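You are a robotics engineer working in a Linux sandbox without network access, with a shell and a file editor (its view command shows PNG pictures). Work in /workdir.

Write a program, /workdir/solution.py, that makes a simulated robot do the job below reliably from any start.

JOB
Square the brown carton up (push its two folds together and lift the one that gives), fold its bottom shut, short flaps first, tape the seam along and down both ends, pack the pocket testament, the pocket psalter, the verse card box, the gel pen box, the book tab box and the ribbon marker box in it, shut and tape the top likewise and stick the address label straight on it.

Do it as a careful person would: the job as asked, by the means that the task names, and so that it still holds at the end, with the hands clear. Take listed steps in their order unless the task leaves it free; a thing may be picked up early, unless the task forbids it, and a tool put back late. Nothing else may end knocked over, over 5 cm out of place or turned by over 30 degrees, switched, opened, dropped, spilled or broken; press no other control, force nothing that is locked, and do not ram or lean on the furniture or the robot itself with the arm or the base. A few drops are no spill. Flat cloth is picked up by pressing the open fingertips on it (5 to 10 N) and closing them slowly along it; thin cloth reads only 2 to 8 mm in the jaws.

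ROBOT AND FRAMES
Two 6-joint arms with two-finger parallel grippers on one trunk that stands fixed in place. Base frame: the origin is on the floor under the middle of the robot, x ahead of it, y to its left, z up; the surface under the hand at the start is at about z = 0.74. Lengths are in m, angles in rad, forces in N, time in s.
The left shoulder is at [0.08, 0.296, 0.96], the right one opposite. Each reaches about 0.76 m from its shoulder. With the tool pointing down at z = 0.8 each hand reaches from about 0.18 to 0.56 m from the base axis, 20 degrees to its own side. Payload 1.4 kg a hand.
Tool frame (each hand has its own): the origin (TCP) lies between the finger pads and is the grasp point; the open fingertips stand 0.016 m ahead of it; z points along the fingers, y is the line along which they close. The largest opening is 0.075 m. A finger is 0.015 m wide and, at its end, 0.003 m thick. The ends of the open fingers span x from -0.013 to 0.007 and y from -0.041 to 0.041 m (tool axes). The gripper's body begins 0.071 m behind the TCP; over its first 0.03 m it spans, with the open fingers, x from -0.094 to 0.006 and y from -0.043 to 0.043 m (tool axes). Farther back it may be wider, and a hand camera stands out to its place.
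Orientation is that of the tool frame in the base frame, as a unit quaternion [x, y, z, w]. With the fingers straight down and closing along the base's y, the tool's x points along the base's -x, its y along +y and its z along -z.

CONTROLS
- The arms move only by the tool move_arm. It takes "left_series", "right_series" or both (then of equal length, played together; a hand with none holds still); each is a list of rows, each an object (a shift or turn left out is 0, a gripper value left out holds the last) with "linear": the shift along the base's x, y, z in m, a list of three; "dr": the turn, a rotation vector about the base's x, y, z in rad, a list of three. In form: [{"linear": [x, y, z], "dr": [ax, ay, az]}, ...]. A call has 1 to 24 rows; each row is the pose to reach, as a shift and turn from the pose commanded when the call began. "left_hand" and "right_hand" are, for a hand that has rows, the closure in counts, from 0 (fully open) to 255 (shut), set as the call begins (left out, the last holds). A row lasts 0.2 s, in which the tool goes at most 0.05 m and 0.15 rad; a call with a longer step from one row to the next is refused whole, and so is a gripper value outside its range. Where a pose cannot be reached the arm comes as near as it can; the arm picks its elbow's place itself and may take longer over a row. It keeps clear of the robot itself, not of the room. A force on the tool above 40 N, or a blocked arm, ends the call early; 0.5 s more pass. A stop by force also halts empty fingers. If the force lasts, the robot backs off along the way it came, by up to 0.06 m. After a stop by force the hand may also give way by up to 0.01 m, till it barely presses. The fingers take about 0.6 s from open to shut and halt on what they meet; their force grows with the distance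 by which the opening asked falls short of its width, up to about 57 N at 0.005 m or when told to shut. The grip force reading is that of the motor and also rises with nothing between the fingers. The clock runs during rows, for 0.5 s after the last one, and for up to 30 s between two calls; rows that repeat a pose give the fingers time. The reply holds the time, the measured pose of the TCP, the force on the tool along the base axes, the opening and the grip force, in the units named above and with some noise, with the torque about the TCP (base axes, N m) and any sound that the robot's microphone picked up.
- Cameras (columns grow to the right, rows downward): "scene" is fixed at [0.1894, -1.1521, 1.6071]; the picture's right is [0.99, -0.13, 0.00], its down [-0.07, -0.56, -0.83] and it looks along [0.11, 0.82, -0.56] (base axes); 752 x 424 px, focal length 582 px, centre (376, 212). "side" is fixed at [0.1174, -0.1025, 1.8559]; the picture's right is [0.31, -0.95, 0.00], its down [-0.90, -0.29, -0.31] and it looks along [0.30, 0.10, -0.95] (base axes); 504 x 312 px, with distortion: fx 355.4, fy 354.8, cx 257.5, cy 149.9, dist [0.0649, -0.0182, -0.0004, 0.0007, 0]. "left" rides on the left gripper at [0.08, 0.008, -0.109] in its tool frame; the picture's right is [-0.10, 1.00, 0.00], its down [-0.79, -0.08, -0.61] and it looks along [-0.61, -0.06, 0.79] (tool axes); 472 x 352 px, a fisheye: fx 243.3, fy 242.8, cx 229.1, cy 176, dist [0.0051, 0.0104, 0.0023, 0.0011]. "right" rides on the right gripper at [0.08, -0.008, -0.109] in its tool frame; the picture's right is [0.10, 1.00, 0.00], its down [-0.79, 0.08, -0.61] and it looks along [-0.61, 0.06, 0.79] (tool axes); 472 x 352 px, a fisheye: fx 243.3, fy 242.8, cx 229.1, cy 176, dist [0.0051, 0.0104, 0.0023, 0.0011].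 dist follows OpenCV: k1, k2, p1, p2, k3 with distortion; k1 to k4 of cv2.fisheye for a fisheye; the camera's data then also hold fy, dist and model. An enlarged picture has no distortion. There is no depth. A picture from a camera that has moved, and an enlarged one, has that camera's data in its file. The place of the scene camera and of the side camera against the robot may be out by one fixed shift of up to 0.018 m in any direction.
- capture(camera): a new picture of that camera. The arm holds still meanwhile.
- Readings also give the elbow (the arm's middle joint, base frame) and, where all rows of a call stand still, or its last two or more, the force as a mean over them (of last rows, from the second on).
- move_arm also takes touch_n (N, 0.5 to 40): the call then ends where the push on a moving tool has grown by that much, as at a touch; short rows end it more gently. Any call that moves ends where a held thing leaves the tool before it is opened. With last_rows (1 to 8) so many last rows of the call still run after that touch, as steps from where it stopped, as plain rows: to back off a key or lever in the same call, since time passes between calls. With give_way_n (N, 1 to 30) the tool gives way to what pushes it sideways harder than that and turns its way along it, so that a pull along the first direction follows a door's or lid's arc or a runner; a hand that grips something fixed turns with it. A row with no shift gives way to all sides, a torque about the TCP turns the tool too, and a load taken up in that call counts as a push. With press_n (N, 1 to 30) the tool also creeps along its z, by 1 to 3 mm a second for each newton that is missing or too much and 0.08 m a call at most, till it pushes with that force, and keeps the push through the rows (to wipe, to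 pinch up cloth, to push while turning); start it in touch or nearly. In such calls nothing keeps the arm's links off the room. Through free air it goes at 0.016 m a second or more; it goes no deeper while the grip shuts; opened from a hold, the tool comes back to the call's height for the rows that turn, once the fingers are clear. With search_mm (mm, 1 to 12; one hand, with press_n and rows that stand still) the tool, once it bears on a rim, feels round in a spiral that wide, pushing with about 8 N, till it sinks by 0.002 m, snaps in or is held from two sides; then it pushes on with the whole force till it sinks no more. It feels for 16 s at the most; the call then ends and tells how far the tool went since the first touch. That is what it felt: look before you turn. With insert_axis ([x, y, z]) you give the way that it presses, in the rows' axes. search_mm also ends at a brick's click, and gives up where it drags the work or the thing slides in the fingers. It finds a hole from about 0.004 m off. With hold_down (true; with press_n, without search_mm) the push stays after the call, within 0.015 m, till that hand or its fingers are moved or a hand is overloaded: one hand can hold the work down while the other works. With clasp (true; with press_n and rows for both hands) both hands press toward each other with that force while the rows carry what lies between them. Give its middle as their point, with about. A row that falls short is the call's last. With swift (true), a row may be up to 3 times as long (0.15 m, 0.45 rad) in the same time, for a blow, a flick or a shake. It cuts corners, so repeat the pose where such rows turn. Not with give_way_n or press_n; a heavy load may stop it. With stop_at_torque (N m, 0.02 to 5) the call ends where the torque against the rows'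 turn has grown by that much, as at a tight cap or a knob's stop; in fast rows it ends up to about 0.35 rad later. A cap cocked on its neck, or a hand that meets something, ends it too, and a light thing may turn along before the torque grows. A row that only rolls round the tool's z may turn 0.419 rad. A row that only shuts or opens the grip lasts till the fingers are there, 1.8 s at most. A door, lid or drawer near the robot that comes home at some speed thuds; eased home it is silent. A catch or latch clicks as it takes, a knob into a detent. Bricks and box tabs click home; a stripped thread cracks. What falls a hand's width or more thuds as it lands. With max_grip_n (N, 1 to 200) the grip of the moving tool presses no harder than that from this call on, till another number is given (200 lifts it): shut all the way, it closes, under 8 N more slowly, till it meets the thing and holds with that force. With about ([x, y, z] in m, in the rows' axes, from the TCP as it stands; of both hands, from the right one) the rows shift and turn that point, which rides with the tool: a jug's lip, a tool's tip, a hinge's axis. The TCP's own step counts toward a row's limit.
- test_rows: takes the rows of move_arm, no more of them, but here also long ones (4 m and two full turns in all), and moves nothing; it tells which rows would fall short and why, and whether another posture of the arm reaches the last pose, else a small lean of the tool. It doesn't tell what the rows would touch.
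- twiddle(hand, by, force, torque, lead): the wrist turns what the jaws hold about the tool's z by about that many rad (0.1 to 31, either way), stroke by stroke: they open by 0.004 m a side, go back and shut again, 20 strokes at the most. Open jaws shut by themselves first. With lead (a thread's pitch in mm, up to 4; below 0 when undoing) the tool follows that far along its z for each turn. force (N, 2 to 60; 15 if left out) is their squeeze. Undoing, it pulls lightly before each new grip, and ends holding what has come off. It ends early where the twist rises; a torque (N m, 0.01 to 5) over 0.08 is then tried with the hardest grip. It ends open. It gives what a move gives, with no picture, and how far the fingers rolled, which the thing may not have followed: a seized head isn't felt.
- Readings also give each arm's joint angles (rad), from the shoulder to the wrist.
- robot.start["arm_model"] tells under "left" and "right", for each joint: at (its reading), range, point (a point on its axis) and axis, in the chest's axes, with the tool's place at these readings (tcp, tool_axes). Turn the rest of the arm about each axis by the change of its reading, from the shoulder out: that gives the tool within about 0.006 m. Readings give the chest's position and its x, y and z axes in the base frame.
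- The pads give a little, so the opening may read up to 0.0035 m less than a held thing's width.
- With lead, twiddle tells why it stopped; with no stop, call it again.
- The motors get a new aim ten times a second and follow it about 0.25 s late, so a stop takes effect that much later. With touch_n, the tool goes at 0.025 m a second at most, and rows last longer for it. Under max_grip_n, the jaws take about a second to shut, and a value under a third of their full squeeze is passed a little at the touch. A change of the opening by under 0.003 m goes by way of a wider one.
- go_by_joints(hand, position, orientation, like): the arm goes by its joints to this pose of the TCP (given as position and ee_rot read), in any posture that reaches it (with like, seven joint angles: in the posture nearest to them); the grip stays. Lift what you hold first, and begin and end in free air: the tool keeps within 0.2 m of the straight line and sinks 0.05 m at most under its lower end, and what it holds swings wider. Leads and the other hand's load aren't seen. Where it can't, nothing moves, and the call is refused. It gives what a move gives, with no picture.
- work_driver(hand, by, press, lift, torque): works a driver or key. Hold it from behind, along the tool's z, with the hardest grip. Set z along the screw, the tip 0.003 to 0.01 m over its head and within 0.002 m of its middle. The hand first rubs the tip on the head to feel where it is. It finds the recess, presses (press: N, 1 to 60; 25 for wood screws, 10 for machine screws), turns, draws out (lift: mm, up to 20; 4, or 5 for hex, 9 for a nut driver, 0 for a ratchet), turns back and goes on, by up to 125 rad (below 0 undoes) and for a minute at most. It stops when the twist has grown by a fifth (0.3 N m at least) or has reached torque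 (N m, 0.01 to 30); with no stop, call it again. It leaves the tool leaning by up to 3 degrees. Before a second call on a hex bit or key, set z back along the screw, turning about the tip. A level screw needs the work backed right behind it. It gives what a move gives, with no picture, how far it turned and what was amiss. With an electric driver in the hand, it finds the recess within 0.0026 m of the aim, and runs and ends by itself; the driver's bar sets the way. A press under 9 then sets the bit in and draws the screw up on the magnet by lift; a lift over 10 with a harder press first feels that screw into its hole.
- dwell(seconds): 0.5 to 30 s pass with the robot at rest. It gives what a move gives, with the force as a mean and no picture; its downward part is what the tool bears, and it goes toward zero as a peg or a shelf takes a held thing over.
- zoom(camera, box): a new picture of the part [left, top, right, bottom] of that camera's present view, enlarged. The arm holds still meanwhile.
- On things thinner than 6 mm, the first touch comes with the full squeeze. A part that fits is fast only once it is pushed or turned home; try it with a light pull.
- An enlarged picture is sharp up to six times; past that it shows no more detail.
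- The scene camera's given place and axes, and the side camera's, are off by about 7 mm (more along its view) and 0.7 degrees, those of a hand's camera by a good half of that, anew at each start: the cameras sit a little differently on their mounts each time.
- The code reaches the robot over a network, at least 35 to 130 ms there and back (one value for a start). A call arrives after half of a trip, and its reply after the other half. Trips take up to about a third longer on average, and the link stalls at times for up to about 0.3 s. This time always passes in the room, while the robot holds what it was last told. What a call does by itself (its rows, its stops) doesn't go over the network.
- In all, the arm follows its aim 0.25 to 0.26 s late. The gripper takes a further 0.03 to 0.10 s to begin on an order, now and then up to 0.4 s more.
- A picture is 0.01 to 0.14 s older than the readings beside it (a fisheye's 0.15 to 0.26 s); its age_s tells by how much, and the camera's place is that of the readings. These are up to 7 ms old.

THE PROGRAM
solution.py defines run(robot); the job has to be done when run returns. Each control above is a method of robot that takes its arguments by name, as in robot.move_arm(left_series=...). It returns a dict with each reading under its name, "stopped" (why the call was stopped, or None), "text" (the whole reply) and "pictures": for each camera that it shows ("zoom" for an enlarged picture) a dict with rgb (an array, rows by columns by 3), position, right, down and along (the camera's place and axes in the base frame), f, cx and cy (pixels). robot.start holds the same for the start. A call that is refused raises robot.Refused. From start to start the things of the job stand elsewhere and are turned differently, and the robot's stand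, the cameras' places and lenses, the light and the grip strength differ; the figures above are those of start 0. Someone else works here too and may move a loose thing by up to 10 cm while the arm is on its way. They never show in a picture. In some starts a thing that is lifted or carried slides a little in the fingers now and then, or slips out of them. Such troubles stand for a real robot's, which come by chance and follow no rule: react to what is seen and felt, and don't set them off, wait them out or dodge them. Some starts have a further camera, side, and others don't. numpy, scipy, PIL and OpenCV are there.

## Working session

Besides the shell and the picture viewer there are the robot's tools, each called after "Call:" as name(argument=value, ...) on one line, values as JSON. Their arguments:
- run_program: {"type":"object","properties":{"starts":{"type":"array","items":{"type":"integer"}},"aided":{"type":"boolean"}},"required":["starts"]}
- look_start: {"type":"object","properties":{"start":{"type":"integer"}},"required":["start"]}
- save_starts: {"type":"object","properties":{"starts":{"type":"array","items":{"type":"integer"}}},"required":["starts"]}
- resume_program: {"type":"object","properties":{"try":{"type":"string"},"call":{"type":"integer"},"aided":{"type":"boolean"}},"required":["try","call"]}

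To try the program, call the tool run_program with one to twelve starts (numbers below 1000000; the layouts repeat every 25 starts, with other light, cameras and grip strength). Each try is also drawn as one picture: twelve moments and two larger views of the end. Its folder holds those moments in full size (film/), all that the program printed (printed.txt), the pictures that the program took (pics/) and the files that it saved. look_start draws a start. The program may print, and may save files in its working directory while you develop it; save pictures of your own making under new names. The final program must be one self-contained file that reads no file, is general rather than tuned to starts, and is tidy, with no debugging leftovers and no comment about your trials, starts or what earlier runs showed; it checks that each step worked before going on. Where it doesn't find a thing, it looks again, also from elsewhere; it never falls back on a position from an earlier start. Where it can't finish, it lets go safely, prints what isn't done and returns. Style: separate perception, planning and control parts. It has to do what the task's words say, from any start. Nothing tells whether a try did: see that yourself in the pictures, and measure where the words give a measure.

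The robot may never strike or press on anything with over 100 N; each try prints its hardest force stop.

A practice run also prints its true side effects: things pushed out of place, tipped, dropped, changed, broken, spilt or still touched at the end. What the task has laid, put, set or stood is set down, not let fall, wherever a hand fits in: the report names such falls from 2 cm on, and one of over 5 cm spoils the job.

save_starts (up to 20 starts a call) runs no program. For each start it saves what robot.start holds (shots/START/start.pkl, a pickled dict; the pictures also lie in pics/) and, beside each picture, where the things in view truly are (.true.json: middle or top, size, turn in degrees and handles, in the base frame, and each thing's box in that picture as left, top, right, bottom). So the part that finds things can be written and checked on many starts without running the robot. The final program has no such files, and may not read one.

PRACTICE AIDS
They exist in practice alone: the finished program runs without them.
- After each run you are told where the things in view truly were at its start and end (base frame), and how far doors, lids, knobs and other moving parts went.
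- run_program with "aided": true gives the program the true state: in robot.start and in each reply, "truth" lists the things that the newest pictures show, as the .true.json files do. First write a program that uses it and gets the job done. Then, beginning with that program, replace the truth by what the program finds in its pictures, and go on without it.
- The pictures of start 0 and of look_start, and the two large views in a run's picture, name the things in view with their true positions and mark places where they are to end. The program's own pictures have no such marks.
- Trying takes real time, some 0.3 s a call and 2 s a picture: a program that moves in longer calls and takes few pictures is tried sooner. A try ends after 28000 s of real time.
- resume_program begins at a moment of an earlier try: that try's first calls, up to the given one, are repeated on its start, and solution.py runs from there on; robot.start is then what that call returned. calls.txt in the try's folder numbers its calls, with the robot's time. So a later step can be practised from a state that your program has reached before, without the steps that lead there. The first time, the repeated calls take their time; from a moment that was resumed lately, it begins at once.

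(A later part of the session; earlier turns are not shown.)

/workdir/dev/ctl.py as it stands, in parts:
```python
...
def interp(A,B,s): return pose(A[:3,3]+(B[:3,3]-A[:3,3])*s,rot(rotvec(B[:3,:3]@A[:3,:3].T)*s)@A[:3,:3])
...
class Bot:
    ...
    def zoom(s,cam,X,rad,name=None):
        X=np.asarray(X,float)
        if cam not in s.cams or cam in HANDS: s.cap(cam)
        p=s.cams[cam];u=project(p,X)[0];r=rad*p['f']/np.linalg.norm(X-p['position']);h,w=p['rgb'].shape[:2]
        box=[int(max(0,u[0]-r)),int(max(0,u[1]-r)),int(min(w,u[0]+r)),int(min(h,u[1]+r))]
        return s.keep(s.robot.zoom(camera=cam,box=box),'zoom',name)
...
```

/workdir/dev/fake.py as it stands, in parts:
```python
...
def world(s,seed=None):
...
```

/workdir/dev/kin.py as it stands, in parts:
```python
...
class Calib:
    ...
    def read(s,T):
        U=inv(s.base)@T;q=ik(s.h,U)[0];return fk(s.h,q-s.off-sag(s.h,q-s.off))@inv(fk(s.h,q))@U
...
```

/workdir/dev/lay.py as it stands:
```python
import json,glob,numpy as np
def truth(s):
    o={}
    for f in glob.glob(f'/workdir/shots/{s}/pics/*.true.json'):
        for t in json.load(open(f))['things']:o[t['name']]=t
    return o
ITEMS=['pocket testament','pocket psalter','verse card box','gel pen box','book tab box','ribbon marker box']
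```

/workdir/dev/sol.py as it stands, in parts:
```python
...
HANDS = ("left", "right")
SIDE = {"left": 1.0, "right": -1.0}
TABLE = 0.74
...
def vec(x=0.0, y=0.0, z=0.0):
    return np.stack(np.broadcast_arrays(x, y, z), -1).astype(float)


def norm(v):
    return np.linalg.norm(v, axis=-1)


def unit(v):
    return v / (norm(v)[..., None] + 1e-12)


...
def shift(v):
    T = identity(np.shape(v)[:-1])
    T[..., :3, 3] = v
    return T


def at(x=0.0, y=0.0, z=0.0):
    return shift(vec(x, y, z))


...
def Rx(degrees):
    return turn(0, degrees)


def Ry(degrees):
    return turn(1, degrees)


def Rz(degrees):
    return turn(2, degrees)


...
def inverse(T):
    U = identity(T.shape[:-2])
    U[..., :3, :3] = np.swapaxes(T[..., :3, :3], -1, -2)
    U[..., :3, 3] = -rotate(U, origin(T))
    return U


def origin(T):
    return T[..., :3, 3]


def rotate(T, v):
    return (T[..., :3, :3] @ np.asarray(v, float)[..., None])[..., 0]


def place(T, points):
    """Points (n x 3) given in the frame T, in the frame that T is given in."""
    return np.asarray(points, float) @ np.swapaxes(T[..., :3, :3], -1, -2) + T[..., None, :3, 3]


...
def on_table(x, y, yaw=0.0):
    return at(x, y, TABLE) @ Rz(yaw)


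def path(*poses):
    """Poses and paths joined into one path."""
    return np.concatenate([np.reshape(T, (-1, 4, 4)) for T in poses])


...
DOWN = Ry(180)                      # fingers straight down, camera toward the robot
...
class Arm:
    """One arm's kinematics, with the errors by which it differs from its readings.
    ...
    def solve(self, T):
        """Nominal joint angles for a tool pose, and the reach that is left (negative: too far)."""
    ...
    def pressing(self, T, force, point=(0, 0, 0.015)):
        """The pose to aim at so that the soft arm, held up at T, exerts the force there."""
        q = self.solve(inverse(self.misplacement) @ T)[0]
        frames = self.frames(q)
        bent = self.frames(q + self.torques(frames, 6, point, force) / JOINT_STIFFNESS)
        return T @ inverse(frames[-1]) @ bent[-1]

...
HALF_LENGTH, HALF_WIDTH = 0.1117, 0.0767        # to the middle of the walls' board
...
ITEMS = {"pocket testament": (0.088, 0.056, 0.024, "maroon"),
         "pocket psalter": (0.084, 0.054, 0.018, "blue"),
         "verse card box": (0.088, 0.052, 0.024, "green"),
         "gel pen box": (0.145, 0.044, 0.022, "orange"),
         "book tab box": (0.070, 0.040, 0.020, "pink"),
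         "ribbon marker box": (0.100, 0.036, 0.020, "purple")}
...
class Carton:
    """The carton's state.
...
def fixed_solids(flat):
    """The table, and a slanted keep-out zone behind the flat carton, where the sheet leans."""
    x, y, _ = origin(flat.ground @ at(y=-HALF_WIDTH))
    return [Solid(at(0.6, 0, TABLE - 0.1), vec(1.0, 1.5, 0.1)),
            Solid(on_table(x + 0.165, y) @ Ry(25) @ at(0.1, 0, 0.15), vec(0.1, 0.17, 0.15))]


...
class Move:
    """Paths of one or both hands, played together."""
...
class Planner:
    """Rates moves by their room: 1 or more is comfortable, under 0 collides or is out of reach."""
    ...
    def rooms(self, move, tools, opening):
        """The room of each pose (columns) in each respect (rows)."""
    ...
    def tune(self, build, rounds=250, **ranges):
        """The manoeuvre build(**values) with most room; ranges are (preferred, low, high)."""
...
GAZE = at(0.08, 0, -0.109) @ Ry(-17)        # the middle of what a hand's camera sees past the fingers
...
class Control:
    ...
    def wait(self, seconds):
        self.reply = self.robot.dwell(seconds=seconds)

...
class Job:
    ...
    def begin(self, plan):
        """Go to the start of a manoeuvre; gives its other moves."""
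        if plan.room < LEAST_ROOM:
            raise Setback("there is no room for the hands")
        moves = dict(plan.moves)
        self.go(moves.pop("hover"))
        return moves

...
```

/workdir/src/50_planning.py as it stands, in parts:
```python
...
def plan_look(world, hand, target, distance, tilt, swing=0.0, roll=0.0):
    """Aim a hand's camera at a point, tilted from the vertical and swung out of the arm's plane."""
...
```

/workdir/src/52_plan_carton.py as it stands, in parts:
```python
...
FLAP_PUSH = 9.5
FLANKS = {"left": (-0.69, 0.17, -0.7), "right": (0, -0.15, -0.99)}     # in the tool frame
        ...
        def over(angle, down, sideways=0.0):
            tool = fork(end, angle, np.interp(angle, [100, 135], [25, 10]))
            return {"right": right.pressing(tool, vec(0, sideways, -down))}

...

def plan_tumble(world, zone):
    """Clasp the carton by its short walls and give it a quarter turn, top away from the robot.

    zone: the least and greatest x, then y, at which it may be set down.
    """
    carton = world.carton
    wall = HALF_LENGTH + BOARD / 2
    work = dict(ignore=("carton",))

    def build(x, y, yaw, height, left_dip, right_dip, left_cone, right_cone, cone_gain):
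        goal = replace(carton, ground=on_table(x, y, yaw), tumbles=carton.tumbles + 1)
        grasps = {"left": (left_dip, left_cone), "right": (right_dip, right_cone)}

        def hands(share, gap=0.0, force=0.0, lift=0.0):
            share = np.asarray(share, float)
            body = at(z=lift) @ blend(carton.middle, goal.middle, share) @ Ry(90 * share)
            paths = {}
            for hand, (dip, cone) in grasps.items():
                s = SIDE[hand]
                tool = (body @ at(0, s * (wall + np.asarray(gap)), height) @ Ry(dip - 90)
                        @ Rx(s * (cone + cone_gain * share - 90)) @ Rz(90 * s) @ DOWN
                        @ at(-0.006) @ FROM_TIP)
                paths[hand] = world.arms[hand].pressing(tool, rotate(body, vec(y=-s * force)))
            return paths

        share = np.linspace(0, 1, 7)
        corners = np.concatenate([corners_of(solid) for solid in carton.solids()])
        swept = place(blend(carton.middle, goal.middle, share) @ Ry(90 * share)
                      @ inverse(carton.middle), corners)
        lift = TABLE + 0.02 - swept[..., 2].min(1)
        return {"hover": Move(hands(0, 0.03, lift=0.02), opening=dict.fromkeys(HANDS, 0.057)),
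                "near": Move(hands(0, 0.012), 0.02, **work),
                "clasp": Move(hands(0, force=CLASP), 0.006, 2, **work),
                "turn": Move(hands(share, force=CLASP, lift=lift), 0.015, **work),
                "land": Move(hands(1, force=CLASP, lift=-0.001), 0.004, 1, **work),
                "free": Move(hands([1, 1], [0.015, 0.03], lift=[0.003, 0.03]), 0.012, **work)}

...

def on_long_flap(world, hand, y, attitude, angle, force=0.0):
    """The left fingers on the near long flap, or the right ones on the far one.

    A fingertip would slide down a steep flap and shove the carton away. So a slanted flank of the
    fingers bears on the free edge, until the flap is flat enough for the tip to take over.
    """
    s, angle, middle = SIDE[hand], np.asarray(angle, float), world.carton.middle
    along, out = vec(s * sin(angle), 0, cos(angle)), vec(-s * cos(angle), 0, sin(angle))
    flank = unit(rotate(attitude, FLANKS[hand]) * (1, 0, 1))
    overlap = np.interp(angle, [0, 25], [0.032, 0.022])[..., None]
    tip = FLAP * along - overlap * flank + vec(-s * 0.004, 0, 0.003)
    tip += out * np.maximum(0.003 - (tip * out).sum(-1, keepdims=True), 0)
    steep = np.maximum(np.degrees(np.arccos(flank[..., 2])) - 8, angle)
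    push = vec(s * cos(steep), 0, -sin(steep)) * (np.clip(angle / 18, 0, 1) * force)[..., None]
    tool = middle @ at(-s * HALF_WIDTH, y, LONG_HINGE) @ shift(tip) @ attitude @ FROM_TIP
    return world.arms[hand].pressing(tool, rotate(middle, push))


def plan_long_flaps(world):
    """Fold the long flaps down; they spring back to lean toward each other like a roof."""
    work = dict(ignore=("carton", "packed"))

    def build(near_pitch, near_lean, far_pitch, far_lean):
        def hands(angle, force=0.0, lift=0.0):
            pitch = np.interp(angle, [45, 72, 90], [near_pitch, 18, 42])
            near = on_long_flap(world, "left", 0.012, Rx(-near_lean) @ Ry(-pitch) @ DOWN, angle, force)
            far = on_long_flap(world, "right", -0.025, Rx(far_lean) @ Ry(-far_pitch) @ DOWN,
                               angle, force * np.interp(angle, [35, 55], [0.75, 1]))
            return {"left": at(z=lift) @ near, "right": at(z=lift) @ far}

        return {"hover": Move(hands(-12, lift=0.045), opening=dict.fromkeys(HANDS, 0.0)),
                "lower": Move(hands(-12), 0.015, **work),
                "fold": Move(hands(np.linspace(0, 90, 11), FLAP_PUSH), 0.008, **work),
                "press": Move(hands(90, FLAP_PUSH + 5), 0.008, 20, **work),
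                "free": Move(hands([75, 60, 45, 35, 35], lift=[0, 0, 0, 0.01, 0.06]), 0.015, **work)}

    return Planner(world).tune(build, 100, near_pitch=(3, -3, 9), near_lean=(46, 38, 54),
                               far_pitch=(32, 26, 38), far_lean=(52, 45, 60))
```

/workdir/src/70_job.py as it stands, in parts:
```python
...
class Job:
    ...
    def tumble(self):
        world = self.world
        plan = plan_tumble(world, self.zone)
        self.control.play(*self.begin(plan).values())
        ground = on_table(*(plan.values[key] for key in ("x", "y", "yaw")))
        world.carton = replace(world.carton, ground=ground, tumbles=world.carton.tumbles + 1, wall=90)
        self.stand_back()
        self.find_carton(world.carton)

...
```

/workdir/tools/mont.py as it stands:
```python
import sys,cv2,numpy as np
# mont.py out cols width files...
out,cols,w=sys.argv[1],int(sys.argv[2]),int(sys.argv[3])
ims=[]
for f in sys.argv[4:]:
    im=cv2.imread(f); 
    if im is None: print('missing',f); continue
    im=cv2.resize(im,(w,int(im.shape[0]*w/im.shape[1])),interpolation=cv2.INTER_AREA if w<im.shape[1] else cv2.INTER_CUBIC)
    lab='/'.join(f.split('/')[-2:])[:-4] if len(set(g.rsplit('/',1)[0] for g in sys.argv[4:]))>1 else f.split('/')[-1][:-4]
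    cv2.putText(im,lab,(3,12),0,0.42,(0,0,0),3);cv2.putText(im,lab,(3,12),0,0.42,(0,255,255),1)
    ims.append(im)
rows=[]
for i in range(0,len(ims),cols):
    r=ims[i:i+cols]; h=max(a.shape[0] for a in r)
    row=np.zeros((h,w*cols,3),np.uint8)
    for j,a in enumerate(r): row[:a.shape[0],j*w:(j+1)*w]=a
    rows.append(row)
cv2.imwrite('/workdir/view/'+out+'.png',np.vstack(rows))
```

View /workdir/view/a.png

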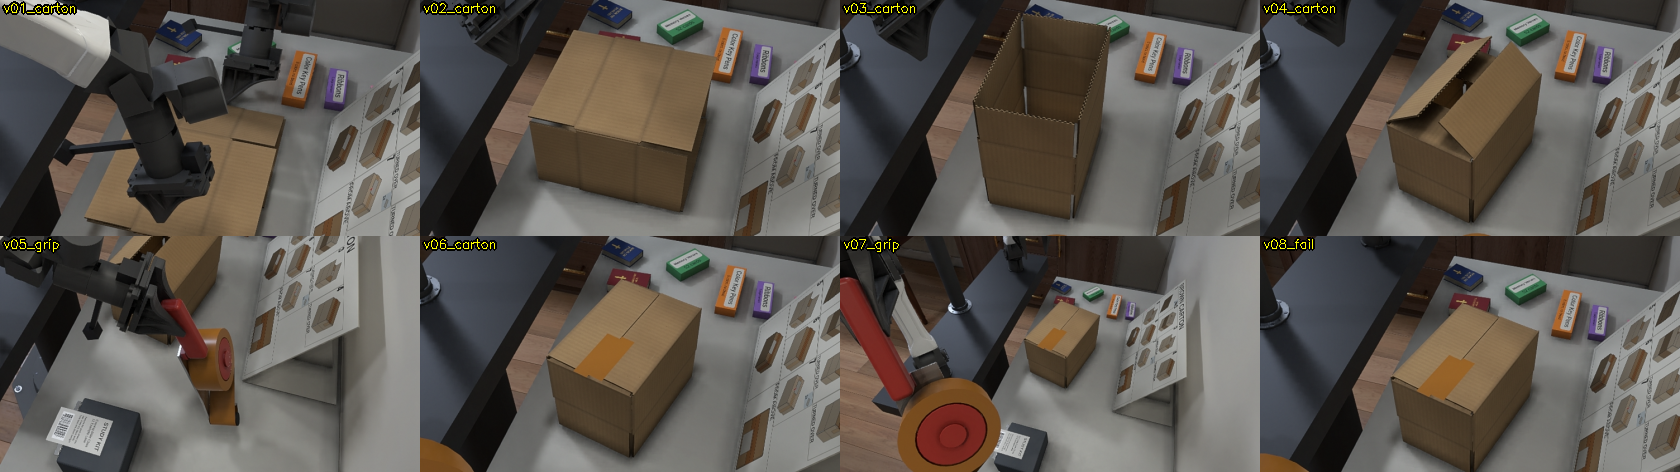

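```bash
cd /workdir; python3 - <<'E'
import re
p='src/52_plan_carton.py';s=open(p).read()
a=s.index('def on_long_flap');
s=s[:a]+'''def on_long_flap(world, hand, y, attitude, angle, force=0.0):
    """The left fingers on the near long flap, or the right ones on the far one.

    Two fingertips that face each other leave the empty carton in place. A lone one would slide
    down its flap, so there a slanted flank bears on the free edge until the tip takes over.
    """
    s, angle, middle = SIDE[hand], np.asarray(angle, float), world.carton.middle
    along, out = vec(s * sin(angle), 0, cos(angle)), vec(-s * cos(angle), 0, sin(angle))
    tip, steep = (FLAP - 0.019) * along + 0.004 * out, angle
    if world.packed:
        flank = unit(rotate(attitude, FLANKS[hand]) * (1, 0, 1))
        overlap = np.interp(angle, [0, 25], [0.032, 0.022])[..., None]
        tip = FLAP * along - overlap * flank + vec(-s * 0.004, 0, 0.003)
        tip += out * np.maximum(0.003 - (tip * out).sum(-1, keepdims=True), 0)
        steep = np.maximum(np.degrees(np.arccos(flank[..., 2])) - 8, angle)
    push = vec(s * cos(steep), 0, -sin(steep)) * (np.clip(angle / 18, 0, 1) * force)[..., None]
    tool = middle @ at(-s * HALF_WIDTH, y, LONG_HINGE) @ shift(tip) @ attitude @ FROM_TIP
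    return world.arms[hand].pressing(tool, rotate(middle, push))


def plan_long_flaps(world):
    """Fold the long flaps down; they spring back to lean toward each other like a roof."""
    work = dict(ignore=("carton", "packed"))
    near_y, far_y = (0.012, -0.025) if world.packed else (0.004, -0.004)

    def build(near_pitch, near_lean, far_pitch, far_lean):
        def hands(angle, force=0.0, lift=0.0):
            pitch = np.maximum(near_pitch, np.interp(angle, [45, 72, 90], [0, 18, 42]))
            near = on_long_flap(world, "left", near_y, Rx(-near_lean) @ Ry(-pitch) @ DOWN, angle, force)
            far = on_long_flap(world, "right", far_y, Rx(far_lean) @ Ry(-far_pitch) @ DOWN, angle, force)
            return {"left": at(z=lift) @ near, "right": at(z=lift) @ far}

        return {"hover": Move(hands(-14, lift=0.045), opening=dict.fromkeys(HANDS, 0.0)),
                "lower": Move(hands(-14), 0.015, **work),
                "fold": Move(hands(np.linspace(0, 90, 11), FLAP_PUSH), 0.008, **work),
                "press": Move(hands(90, FLAP_PUSH + 5), 0.008, 20, **work),
                "free": Move(hands([75, 60, 45, 35, 35], lift=[0, 0, 0, 0.01, 0.06]), 0.015, **work)}

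    near_pitch, far_pitch = ((3, -3, 9), (32, 26, 38)) if world.packed else ((42, 38, 50), (-12, -20, 0))
    return Planner(world).tune(build, 100, near_pitch=near_pitch, near_lean=(46, 38, 54),
                               far_pitch=far_pitch, far_lean=(52, 42, 60))
'''
s=s.replace('''def plan_tumble(world, zone):
    """Clasp the carton by its short walls and give it a quarter turn, top away from the robot.

    zone: the least and greatest x, then y, at which it may be set down.
''','''def plan_carry(world, zone, tumbles):
    """Clasp the carton by its short walls and bring it to the work place.

    zone: the least and greatest x, then y, at which it may be set down.
    tumbles: 1 to give it a quarter turn on the way, top away from the robot, else 0.
''').replace('tumbles=carton.tumbles + 1)','tumbles=carton.tumbles + tumbles)').replace('share) @ Ry(90 * share)','share) @ Ry(90 * tumbles * share)').replace('lift = TABLE + 0.02 - swept','lift = TABLE + 0.003 + 0.017 * tumbles - swept')
open(p,'w').write(s)
p='src/70_job.py';s=open(p).read();s=s.replace('plan_tumble(world, self.zone)','plan_carry(world, self.zone, 1)');open(p,'w').write(s)
E
grep '== step' runs/062*/log.txt | head -5; tools/sol "rig.Aided,4,62,3,6,tips=1,trace={'long_flaps.fold':8}"; tools/dry; python3 tools/mont.py a 5 380 $(for i in $(seq 0 24); do ls shots/$i/pics/*scene.png; done)
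```

```text
== step 0 call 0 find the things
== step 1 call 3 square the carton
== step 2 call 33 stand it bottom up
== step 3 call 53 fold the bottom
== step 4 call 72 take the tape gun
 plan short_flaps 1.32 0.0s pin_x=0.028 pin_lean=25
 plan long_flaps 0.75 1.3s near_pitch=41.8 near_lean=45.7 far_pitch=-6.58 far_lean=53.1 free:arms[0]=0.75
 plan take_gun 1.02 0.1s pitch=17.6 rear=62.2 slide=-0.00529
 plan tack 1.09 0.0s hold_y=0.07 hold_lean=35 start_y=-0.03 run_tilt=45 end_tilt=57
 plan strip -0.86 5.2s hold_y=0.075 hold_yaw=-60 hold_lean=72 start_tilt=13 run_tilt=44.9 end_tilt=57.1 crest:r.joint[2]=-0.86[ 56  39 -76  93  30  50]
FAIL ['tape:1369', 'begin:1283'] Setback('there is no room for the hands')
```

View /workdir/view/a.png

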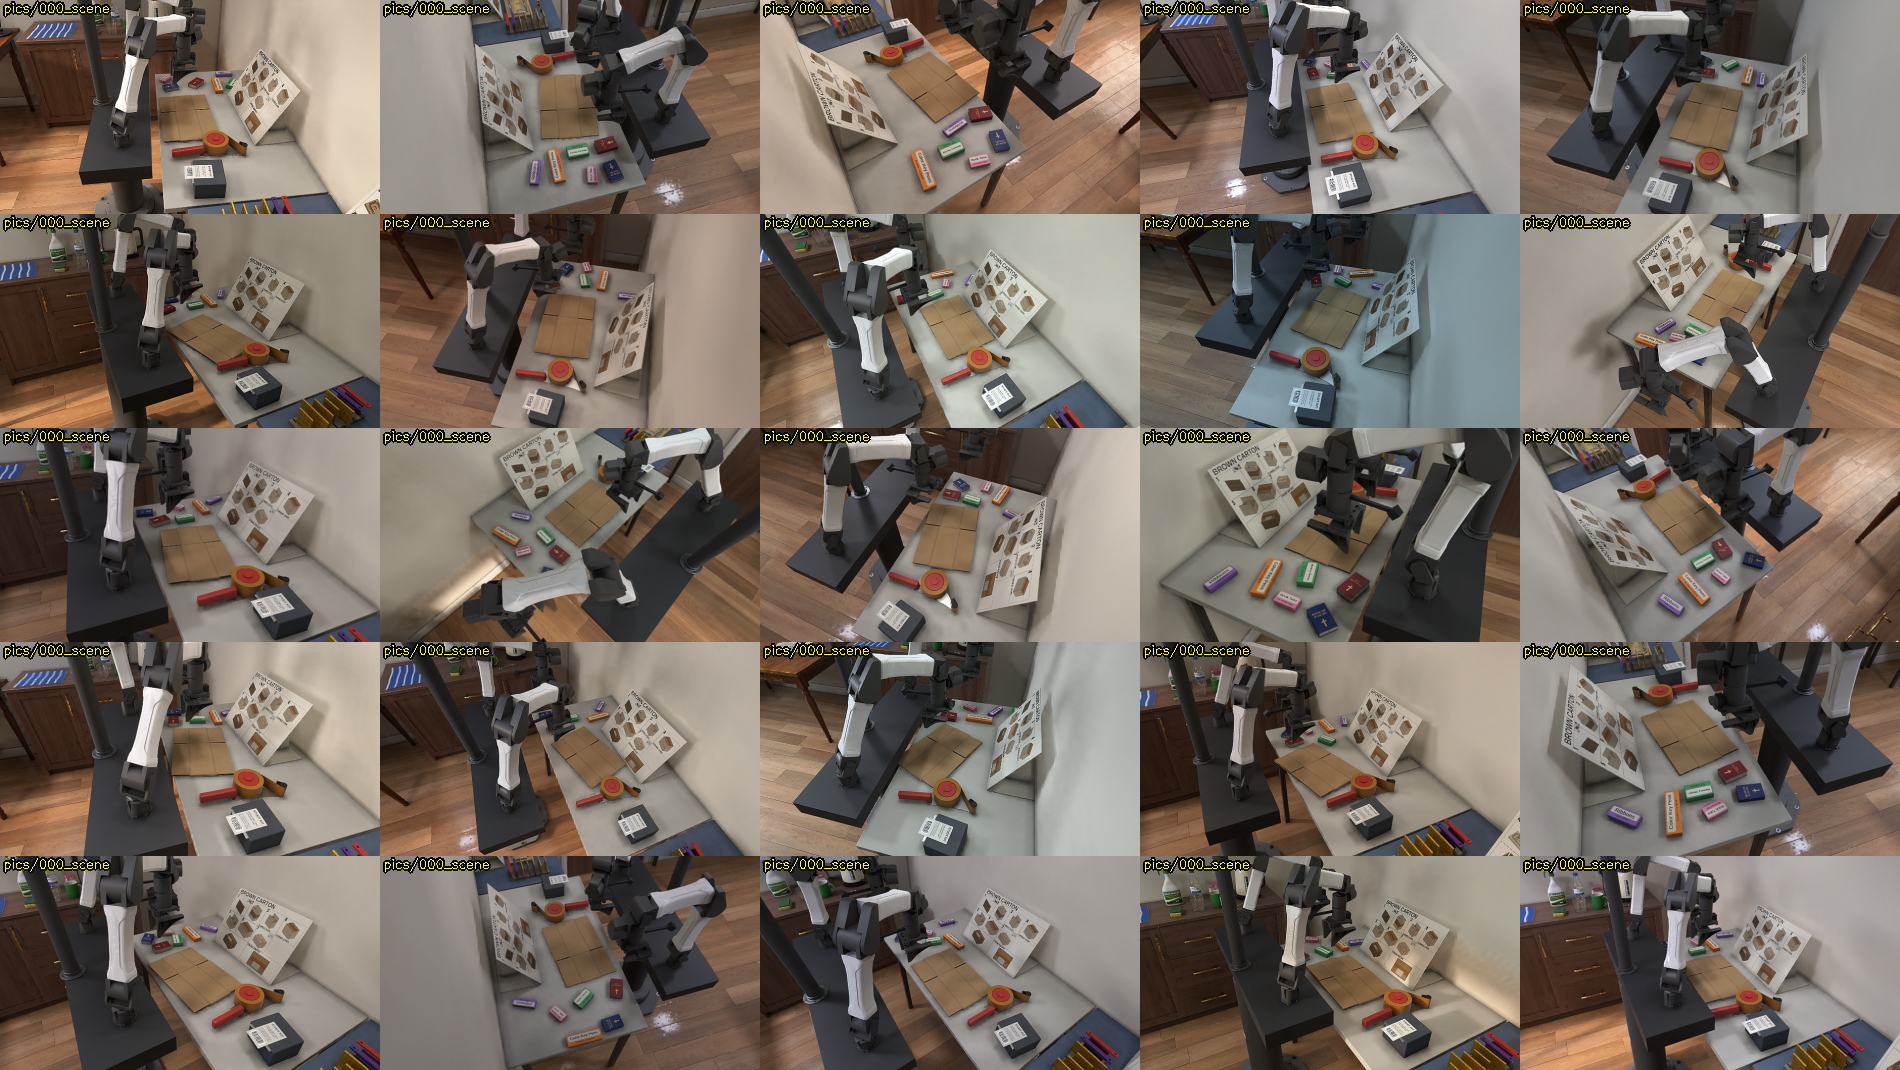

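```bash
cd /workdir; cat > solution.py <<'E'
import sys; sys.path.insert(0,'/workdir/dev')
import rig,pickle
def run(robot):
    rig.run(robot,rig.Aided,4,62,3,3,tips=1,trace={'long_flaps.fold':8})
    P=[robot.capture(camera='left')]+[robot.zoom(camera='left',box=b) for b in([0,0,471,351],[0,0,472,352],[40,0,430,260],[100,20,360,220])]
    pickle.dump(P,open('z.pkl','wb'))
E
```

```text
(no output)
```

Call:
resume_program(try="062_start4", call=53, aided=true)

```text
start 4: the program ran to its end; ended at 196 s after 25 calls; force stops 0; side effects: none; picture: runs/063_start4/film.png
truly, at the start (base frame, m): brown carton middle [0.387, 0.07, 0.742], turned -90.0 degrees; pocket testament middle [0.297, 0.255, 0.752], turned -87.0 degrees; brown carton inside top [0.342, 0.07, 0.818], turned -90.0 degrees; pocket psalter middle [0.25, 0.361, 0.749], turned -111.0 degrees; verse card box middle [0.409, 0.355, 0.752], turned -36.0 degrees; gel pen box middle [0.519, 0.295, 0.751], turned 179.0 degrees; book tab box middle [0.69, 0.284, 0.75], turned 89.0 degrees; ribbon marker box middle [0.592, 0.285, 0.75], turned -178.0 degrees; address label middle [0.335, -0.425, 0.815], turned -90.0 degrees; brown carton back bottom flap middle [0.298, -0.08, 0.751], turned to 0.0 degrees (shut 90.0, open 0.0); brown carton right bottom flap middle [0.302, -0.115, 0.744], turned to -0.0 degrees (shut 90.0, open 0.0); brown carton front bottom flap middle [0.298, 0.07, 0.742], turned to 0.0 degrees (shut 90.0, open 0.0); brown carton back wall middle [0.387, -0.08, 0.751], turned to 178.0 degrees (shut 90.0, open 0.0); brown carton left bottom flap middle [0.302, 0.105, 0.748], turned to 0.0 degrees (shut 90.0, open 0.0); brown carton right wall middle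 [0.387, -0.115, 0.744], turned to 2.0 degrees (shut 90.0, open 0.0); brown carton left wall middle [0.387, 0.105, 0.748], turned to 2.0 degrees (shut 90.0, open 0.0)
truly, at the end (base frame, m): brown carton middle [0.304, -0.047, 0.866], turned -92.0 degrees; pocket testament middle [0.297, 0.255, 0.752], turned -87.0 degrees; brown carton inside top [0.381, -0.05, 0.911], turned -92.0 degrees; pocket psalter middle [0.25, 0.361, 0.749], turned -111.0 degrees; verse card box middle [0.409, 0.355, 0.752], turned -36.0 degrees; gel pen box middle [0.519, 0.295, 0.751], turned 179.0 degrees; book tab box middle [0.69, 0.284, 0.75], turned 89.0 degrees; ribbon marker box middle [0.592, 0.285, 0.75], turned -178.0 degrees; address label middle [0.335, -0.425, 0.815], turned -90.0 degrees; brown carton front bottom flap middle [0.334, -0.048, 0.94], turned to 52.3 degrees (shut 90.0, open 0.0); brown carton left bottom flap middle [0.385, 0.026, 0.913], turned to 90.9 degrees (shut 90.0, open 0.0); brown carton right bottom flap middle [0.377, -0.121, 0.913], turned to 89.8 degrees (shut 90.0, open 0.0); brown carton left wall middle [0.385, 0.065, 0.866], turned to 91.8 degrees (shut 90.0, open 0.0); brown carton back bottom flap middle [0.428, -0.046, 0.941], turned to 52.1 degrees (shut 90.0, open 0.0); brown carton right wall middle [0.378, -0.159, 0.866], turned to 91.8 degrees (shut 90.0, open 0.0); brown carton back wall middle [0.458, -0.047, 0.866], turned to 88.2 degrees (shut 90.0, open 0.0)
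truly, parts that move: brown carton back bottom flap turns from 90 (shut) to 0 (open) degrees: 0 at the start, 0 to 90.4 on the way, 52.1 at the end; brown carton right bottom flap turns from 90 (shut) to 0 (open) degrees: -0 at the start, -0 to 151.2 on the way, 89.8 at the end; brown carton front bottom flap turns from 90 (shut) to 0 (open) degrees: 0 at the start, 0 to 90.4 on the way, 52.3 at the end; brown carton back wall turns from 90 (shut) to 0 (open) degrees: 178 at the start, 45 to 178 on the way, 88.2 at the end; brown carton left bottom flap turns from 90 (shut) to 0 (open) degrees: 0 at the start, 0 to 153.4 on the way, 90.9 at the end; brown carton right wall turns from 90 (shut) to 0 (open) degrees: 2 at the start, 2 to 135 on the way, 91.8 at the end; brown carton left wall turns from 90 (shut) to 0 (open) degrees: 2 at the start, 2 to 105.3 on the way, 91.8 at the end; brown carton left top flap turns from 90 (shut) to 0 (open) degrees: 0 at the start, 0 to 2.7 on the way, 1.1 at the end
```

```bash
cd /workdir; W=190 tools/log '^     \.|long_fl|carton \[|FAIL'; cat > /tmp/a.py <<'E'
import pickle,glob,cv2,numpy as np
P=pickle.load(open(glob.glob('/workdir/runs/063*/z.pkl')[0],'rb'))
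print(P[1].keys(),P[1]['text'][:300])
for i,r in enumerate(P):
    p=list(r['pictures'].values())[0];print(p['rgb'].shape,{k:v for k,v in p.items() if k!='rgb'});cv2.imwrite(f'/tmp/z{i}.png',p['rgb'][:,:,::-1])
E
python3 /tmp/a.py; python3 tools/mont.py a 4 450 /tmp/z[0134].png
```

```text
 plan long_flaps 0.75 1.5s near_pitch=41.8 near_lean=45.7 far_pitch=-6.58 far_lean=53.1 free:arms[0]=0.75
 #62 170s long_flaps.lower l:e[-1 -1 1] F[-1 0 3] r:e[0 -1 1] F[7 1 2] TIP[-95 3 53][94 -5 52] | carton[0.303,-0.051,0.866] y-89.0 t90
 . l:e[-15 -7 -4] F[-11 4 -1] r:e[16 1 0] F[12 0 2] TIP[-59 9 50][57 -6 51] carton[0.303,-0.047,0.866] y-92.0 t90 bb=26 fb=22
 . l:e[-2 -15 17] F[-7 2 6] r:e[4 4 7] F[8 0 4] TIP[-35 9 28][27 -9 27] carton[0.304,-0.047,0.866] y-92.0 t90 bb=64 fb=57
 . l:e[19 -21 38] F[-3 4 13] r:e[-3 7 16] F[1 -3 11] TIP[-22 6 1][23 -8 -3] carton[0.308,-0.047,0.866] y-92.0 t90
 #65 176s long_flaps.fold l:e[18 -21 38] F[-3 4 13] r:e[-2 7 16] F[1 -3 11] TIP[-22 6 1][23 -8 -3] | carton[0.308,-0.047,0.866] y-92.0 t90
 #66 182s long_flaps.press l:e[30 -34 53] F[-3 3 15] r:e[-4 13 26] F[-3 -4 13] TIP[-22 6 -2][23 -8 -4] | carton[0.308,-0.047,0.866] y-92.0 t90
 #67 185s long_flaps.free l:e[-1 0 -2] F[1 1 -4] r:e[1 2 1] F[-2 1 -1] TIP[-49 4 105][49 -2 108] | carton[0.304,-0.047,0.866] y-92.0 t90 bb=52 fb=52
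 carton [0.381 -0.05 ] -2.0 off [-0. -2.] -2 carton[0.304,-0.047,0.866] y-92.0 t90 bb=52 fb=52
dict_keys(['stopped', 'text', '0.45 times; it has an f, cx and cy of its own', 'truth', 'pictures']) 0.45 times; it has an f, cx and cy of its own
(352, 472, 3) {'position': array([0.17  , 0.1892, 1.1449]), 'right': array([ 0.7746,  0.6323, -0.0144]), 'down': array([ 0.2508, -0.2862,  0.9248]), 'along': array([ 0.5806, -0.7198, -0.3803]), 'f': 243.3, 'cx': 229.1, 'cy': 176.0, 'fy': 242.8, 'dist': array([0.0051, 0.0104, 0.0023, 0.0011]), 'model': 'fisheye', 'age_s': 0.17}
(472, 472, 3) {'position': array([0.17  , 0.1892, 1.1449]), 'right': array([ 0.7746,  0.6323, -0.0144]), 'down': array([ 0.2508, -0.2862,  0.9248]), 'along': array([ 0.5806, -0.7198, -0.3803]), 'f': 110.1, 'cx': 235.8, 'cy': 235.8, 'age_s': 0.156}
(472, 472, 3) {'position': array([0.17  , 0.1892, 1.1449]), 'right': array([ 0.7746,  0.6323, -0.0144]), 'down': array([ 0.2508, -0.2862,  0.9248]), 'along': array([ 0.5806, -0.7198, -0.3803]), 'f': 110.1, 'cx': 235.8, 'cy': 235.8, 'age_s': 0.166}
(472, 472, 3) {'position': array([0.17  , 0.1892, 1.1449]), 'right': array([ 0.7746,  0.6323, -0.0144]), 'down': array([ 0.2508, -0.2861,  0.9248]), 'along': array([ 0.5806, -0.7198, -0.3803]), 'f': 179.8, 'cx': 223.8, 'cy': 302.2, 'age_s': 0.166}
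(472, 472, 3) {'position': array([0.17  , 0.1892, 1.1449]), 'right': array([ 0.7746,  0.6323, -0.0144]), 'down': array([ 0.2508, -0.2861,  0.9248]), 'along': array([ 0.5806, -0.7199, -0.3803]), 'f': 339.0, 'cx': 233.8, 'cy': 343.6, 'age_s': 0.176}
```

View /workdir/view/a.png

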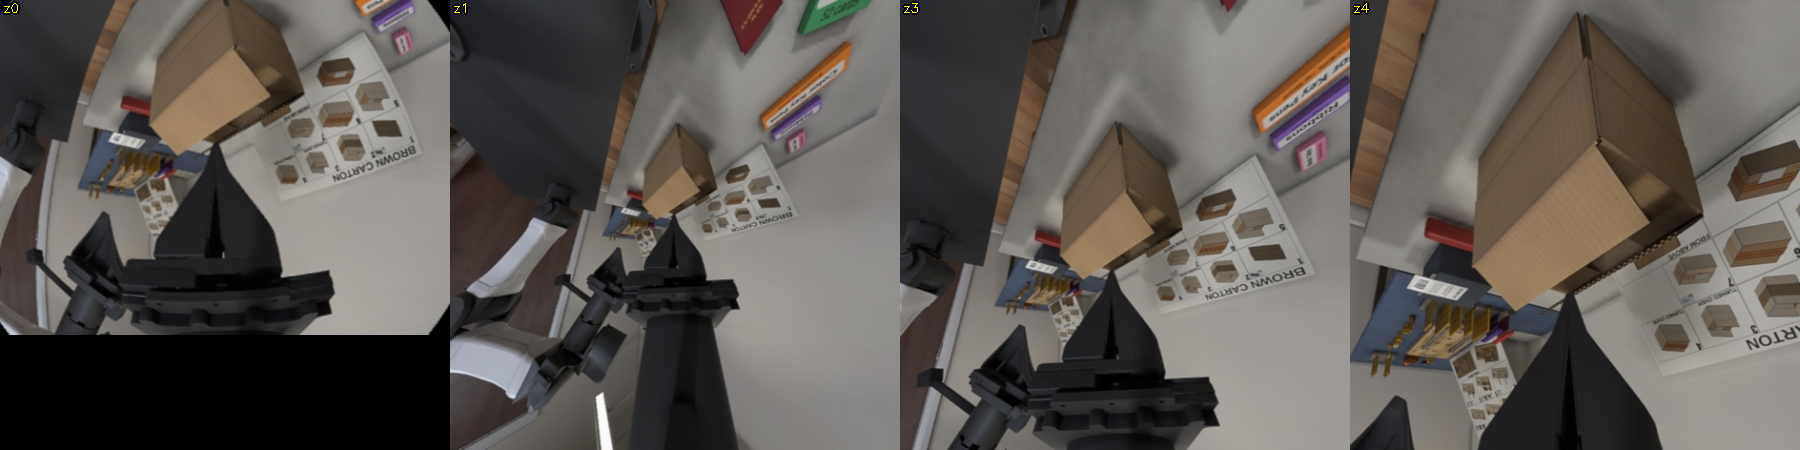

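```bash
cd /workdir
cat > /tmp/a.py <<'E'
from fake import *
rng=np.random.default_rng(1)
mount=at(.08,0,-.109)@Ry(-37.6)@Rz(90)
W=[world(s) for s in(0,4,10,16,23)]
def gaze(w,h,c):
    d,t,s,r=c;s*=SIDE[h];r*=SIDE[h]
    target=origin(w.carton.ground@at(y=-HALF_WIDTH));o=target-origin(w.arms[h].foot)
    return shift(target)@Rz(np.degrees(np.arctan2(o[1],o[0]))+s)@Ry(-t)@DOWN@at(z=-d)@Rz(r)@inverse(GAZE)
C=[(rng.choice([.26,.3,.35,.4]),rng.choice([0,15,30,45,55]),rng.choice([-75,-50,-25,0,25,50,75]),rng.choice([-90,-60,-30,0,30,60,90])) for _ in range(900)];C=list(set(C))
ok=np.ones(len(C),bool);PS=[Planner(w) for w in W]
for w,P in zip(W,PS):
    for h in HANDS:
        r=P.rooms(Move({h:np.array([gaze(w,h,c) for c in C])}),P.tools,w.opening)[:4].min(0);ok&=r>.6
C=[c for c,o in zip(C,ok) if o];print(len(C))
w=W[2];S=Arm.ERROR_SPREAD
X0=np.array([[x,y,.008] for x in(-.125,.125) for y in(-.26,.11)])
def J(h,c):
    q=w.arms[h].solve(gaze(w,h,c))[0]
    def f(x):
        a=Arm(h,x[:18]*S);p=place(inverse(a.tool(q,0)@mount@a.camera_twist)@w.carton.ground@at(x[18]*.05,x[19]*.05)@Rz(x[20]*10),X0);return (p[:,:2]/p[:,2:]).ravel()*250/.6
    j=np.array([(f(np.eye(21)[i]*1e-3)-f(np.zeros(21)))*1e3 for i in range(21)]).T
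    F=np.zeros((8,39));o=18*(h=='right');F[:,o:o+18]=j[:,:18];F[:,36:]=j[:,18:];return F.T@F
H=[J('left',c)+J('right',c) for c in C]
G=[]
for h in HANDS:
    for _ in range(30):
        T=at(rng.uniform(.33,.47),rng.uniform(-.15,.1),rng.uniform(.76,.95))@Rx(-SIDE[h]*rng.uniform(0,55))@Ry(-rng.uniform(0,60))@Rz(rng.uniform(-90,90))@DOWN;q=w.arms[h].solve(T)[0]
        f=lambda x:origin(inverse(w.carton.ground@at(x[18]*.05,x[19]*.05)@Rz(x[20]*10))@Arm(h,x[:18]*S).tool(q,0))
        j=np.array([(f(np.eye(21)[i]*1e-3)-f(np.zeros(21)))*1e6 for i in range(21)]).T
        F=np.zeros((3,39));o=18*(h=='right');F[:,o:o+18]=j[:,:18];F[:,36:]=j[:,18:];G.append(F)
G=np.vstack(G);G=G.T@G/60
A=np.eye(39);sel=[]
for k in range(12):
    e=[np.sqrt(np.trace(G@np.linalg.inv(A+h))) if i not in sel else 99 for i,h in enumerate(H)];i=int(np.argmin(e));sel.append(i);A=A+H[i]
    print([float(v) for v in C[i]],round(e[i],2),np.degrees(w.arms['left'].solve(gaze(w,'left',C[i]))[0]).round())
E
tools/py /tmp/a.py
```

```text
106
[0.26, 45.0, 0.0, -30.0] 8.67 [-41.  24.  17.  20.  13. -20.]
[0.26, 55.0, 0.0, 30.0] 4.88 [-62.  18.  35.  -1. -16.  20.]
[0.3, 30.0, -25.0, 30.0] 1.89 [-56.  29.  -5.  49.  -3.  48.]
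[0.26, 45.0, -25.0, -90.0] 1.17 [-22.  44.   5.  28.  46. -35.]
[0.26, 30.0, 75.0, -30.0] 0.89 [ -53.   33.   -3.   49.  -13. -104.]
[0.26, 55.0, -25.0, -60.0] 0.76 [-24.  39.   9.  22.  45.  -9.]
[0.26, 45.0, 50.0, -60.0] 0.66 [ -58.   14.   42.    0.  -20. -105.]
[0.26, 55.0, -50.0, 0.0] 0.57 [-35.  33.   5.  35.  34.  61.]
[0.35, 45.0, 25.0, 60.0] 0.52 [-80.  29.   0.  51. -38.   3.]
[0.26, 55.0, -25.0, 30.0] 0.48 [-50.  14.  41.  -4.   9.  49.]
[0.3, 55.0, 50.0, -30.0] 0.46 [-69.  15.  30.  19. -33. -86.]
[0.4, 45.0, 25.0, 60.0] 0.44 [-84.  24.  -0.  60. -38.  -2.]
```

```bash
cd /workdir; cat > src/40_perception.py <<'E'
# ======================================================================================
# Perception
# ======================================================================================

def tool_reading(reply, hand):
    T = shift(reply[f"{hand}_position"])
    T[:3, :3] = Rotation.from_quat(reply[f"{hand}_ee_rot"]).as_matrix()
    return T


def camera_reading(picture):
    T = shift(picture["position"])
    axes = np.column_stack([picture["right"], picture["down"], picture["along"]])
    T[:3, :3] = Rotation.from_matrix(axes).as_matrix()
    return T


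class Camera:
    """A hand's camera. Only its enlarged pictures are used, since they have no distortion."""

    def __init__(self, start, hand):
        picture = start["pictures"][hand]
        self.hand = hand
        self.mount = inverse(tool_reading(start, hand)) @ camera_reading(picture)
        self.focal, self.centre = picture["f"], np.array([picture["cx"], picture["cy"]])
        self.size = np.array(picture["rgb"].shape[1::-1])

    def box(self, world, target, radius):
        """The part of the fisheye's view that shows a ball round the target."""
        x, y, z = spot = place(inverse(world.tool(self.hand) @ self.mount), [target])[0]
        middle = self.centre + self.focal * np.arctan2(np.hypot(x, y), z) * unit(spot[:2])
        middle = np.clip(middle, 20, self.size - 20)
        half = self.focal * np.arctan2(radius, norm(spot))
        return np.clip([middle - half, middle + half], 0, self.size).astype(int).ravel().tolist()
E
cat >> src/50_planning.py <<'E'


# Distance, tilt, swing and roll of the left hand's looks at the flat carton that together
# reveal the arm's errors; the right hand's are their mirror images.
CALIBRATION_LOOKS = ((0.27, 55, -50, 0), (0.3, 30, -25, 30), (0.27, 55, 0, 30), (0.35, 45, 25, 60),
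                     (0.27, 55, -25, -60), (0.27, 45, -25, -90), (0.27, 45, 0, -30),
                     (0.27, 45, 50, -60), (0.27, 30, 75, -30))
E
cat >> dev/rig.py <<'E'
class Collect(Dev):
    def steps(s):return[('c',s.survey)]
    def snap(s,name,h,X,r,*look):
        s.begin(plan_look(s.world,h,X,*look));s.control.wait(.5);R=s.control.robot
        p=R.zoom(camera=h,box=s.cams[h].box(s.world,X,r))['pictures']['zoom'];s.D.append(dict(name=name,hand=h,pic=p,aim=dict(s.world.aim),truth=dict(R.truth),X=X));pickle.dump((s.cams,s.D),open('data.pkl','wb'))
    def survey(s):
        w=s.world;R=s.control.robot;s.cams={h:Camera(R.start,h) for h in HANDS};s.D=[]
        w.fixed=fixed_solids(Carton(on_table(.36,.03)));w.fixed[0]=w.fixed[0]._replace(pose=at(z=.06)@w.fixed[0].pose)
        s.snap('wide','right',vec(.42,-.3,TABLE),.4,.4,20);s.snap('wide','left',vec(.45,.2,TABLE),.4,.4,20)
        c=R.truth['brown carton'];C=Carton(on_table(*c['centre'][:2],c['yaw']+90));w.fixed[1]=fixed_solids(C)[1];X=origin(C.ground@at(y=-HALF_WIDTH))
        for h in('right','left'):
            for d,t,sw,r in CALIBRATION_LOOKS:s.snap('cal',h,X,.27,d,t,sw*SIDE[h],r*SIDE[h])
            if h=='right':
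                s.snap('gun',h,X+(0,-.28,0),.25,.33,20)
                if 'address label' in R.truth:s.snap('label',h,np.array(R.truth['address label']['centre']),.14,.27,20)
        s.snap('items',h,vec(.33,.28,TABLE),.3,.38,10);s.snap('items',h,vec(.58,.28,TABLE),.3,.38,35)
        for n in list(ITEMS)[int(X[0]*1e3)%3::3]:
            if n in R.truth:s.snap(n,h,np.array(R.truth[n]['centre']),.15,.3,25)
        s.D=None
E
tools/sol "rig.Collect"
```

```text
(no output)
```

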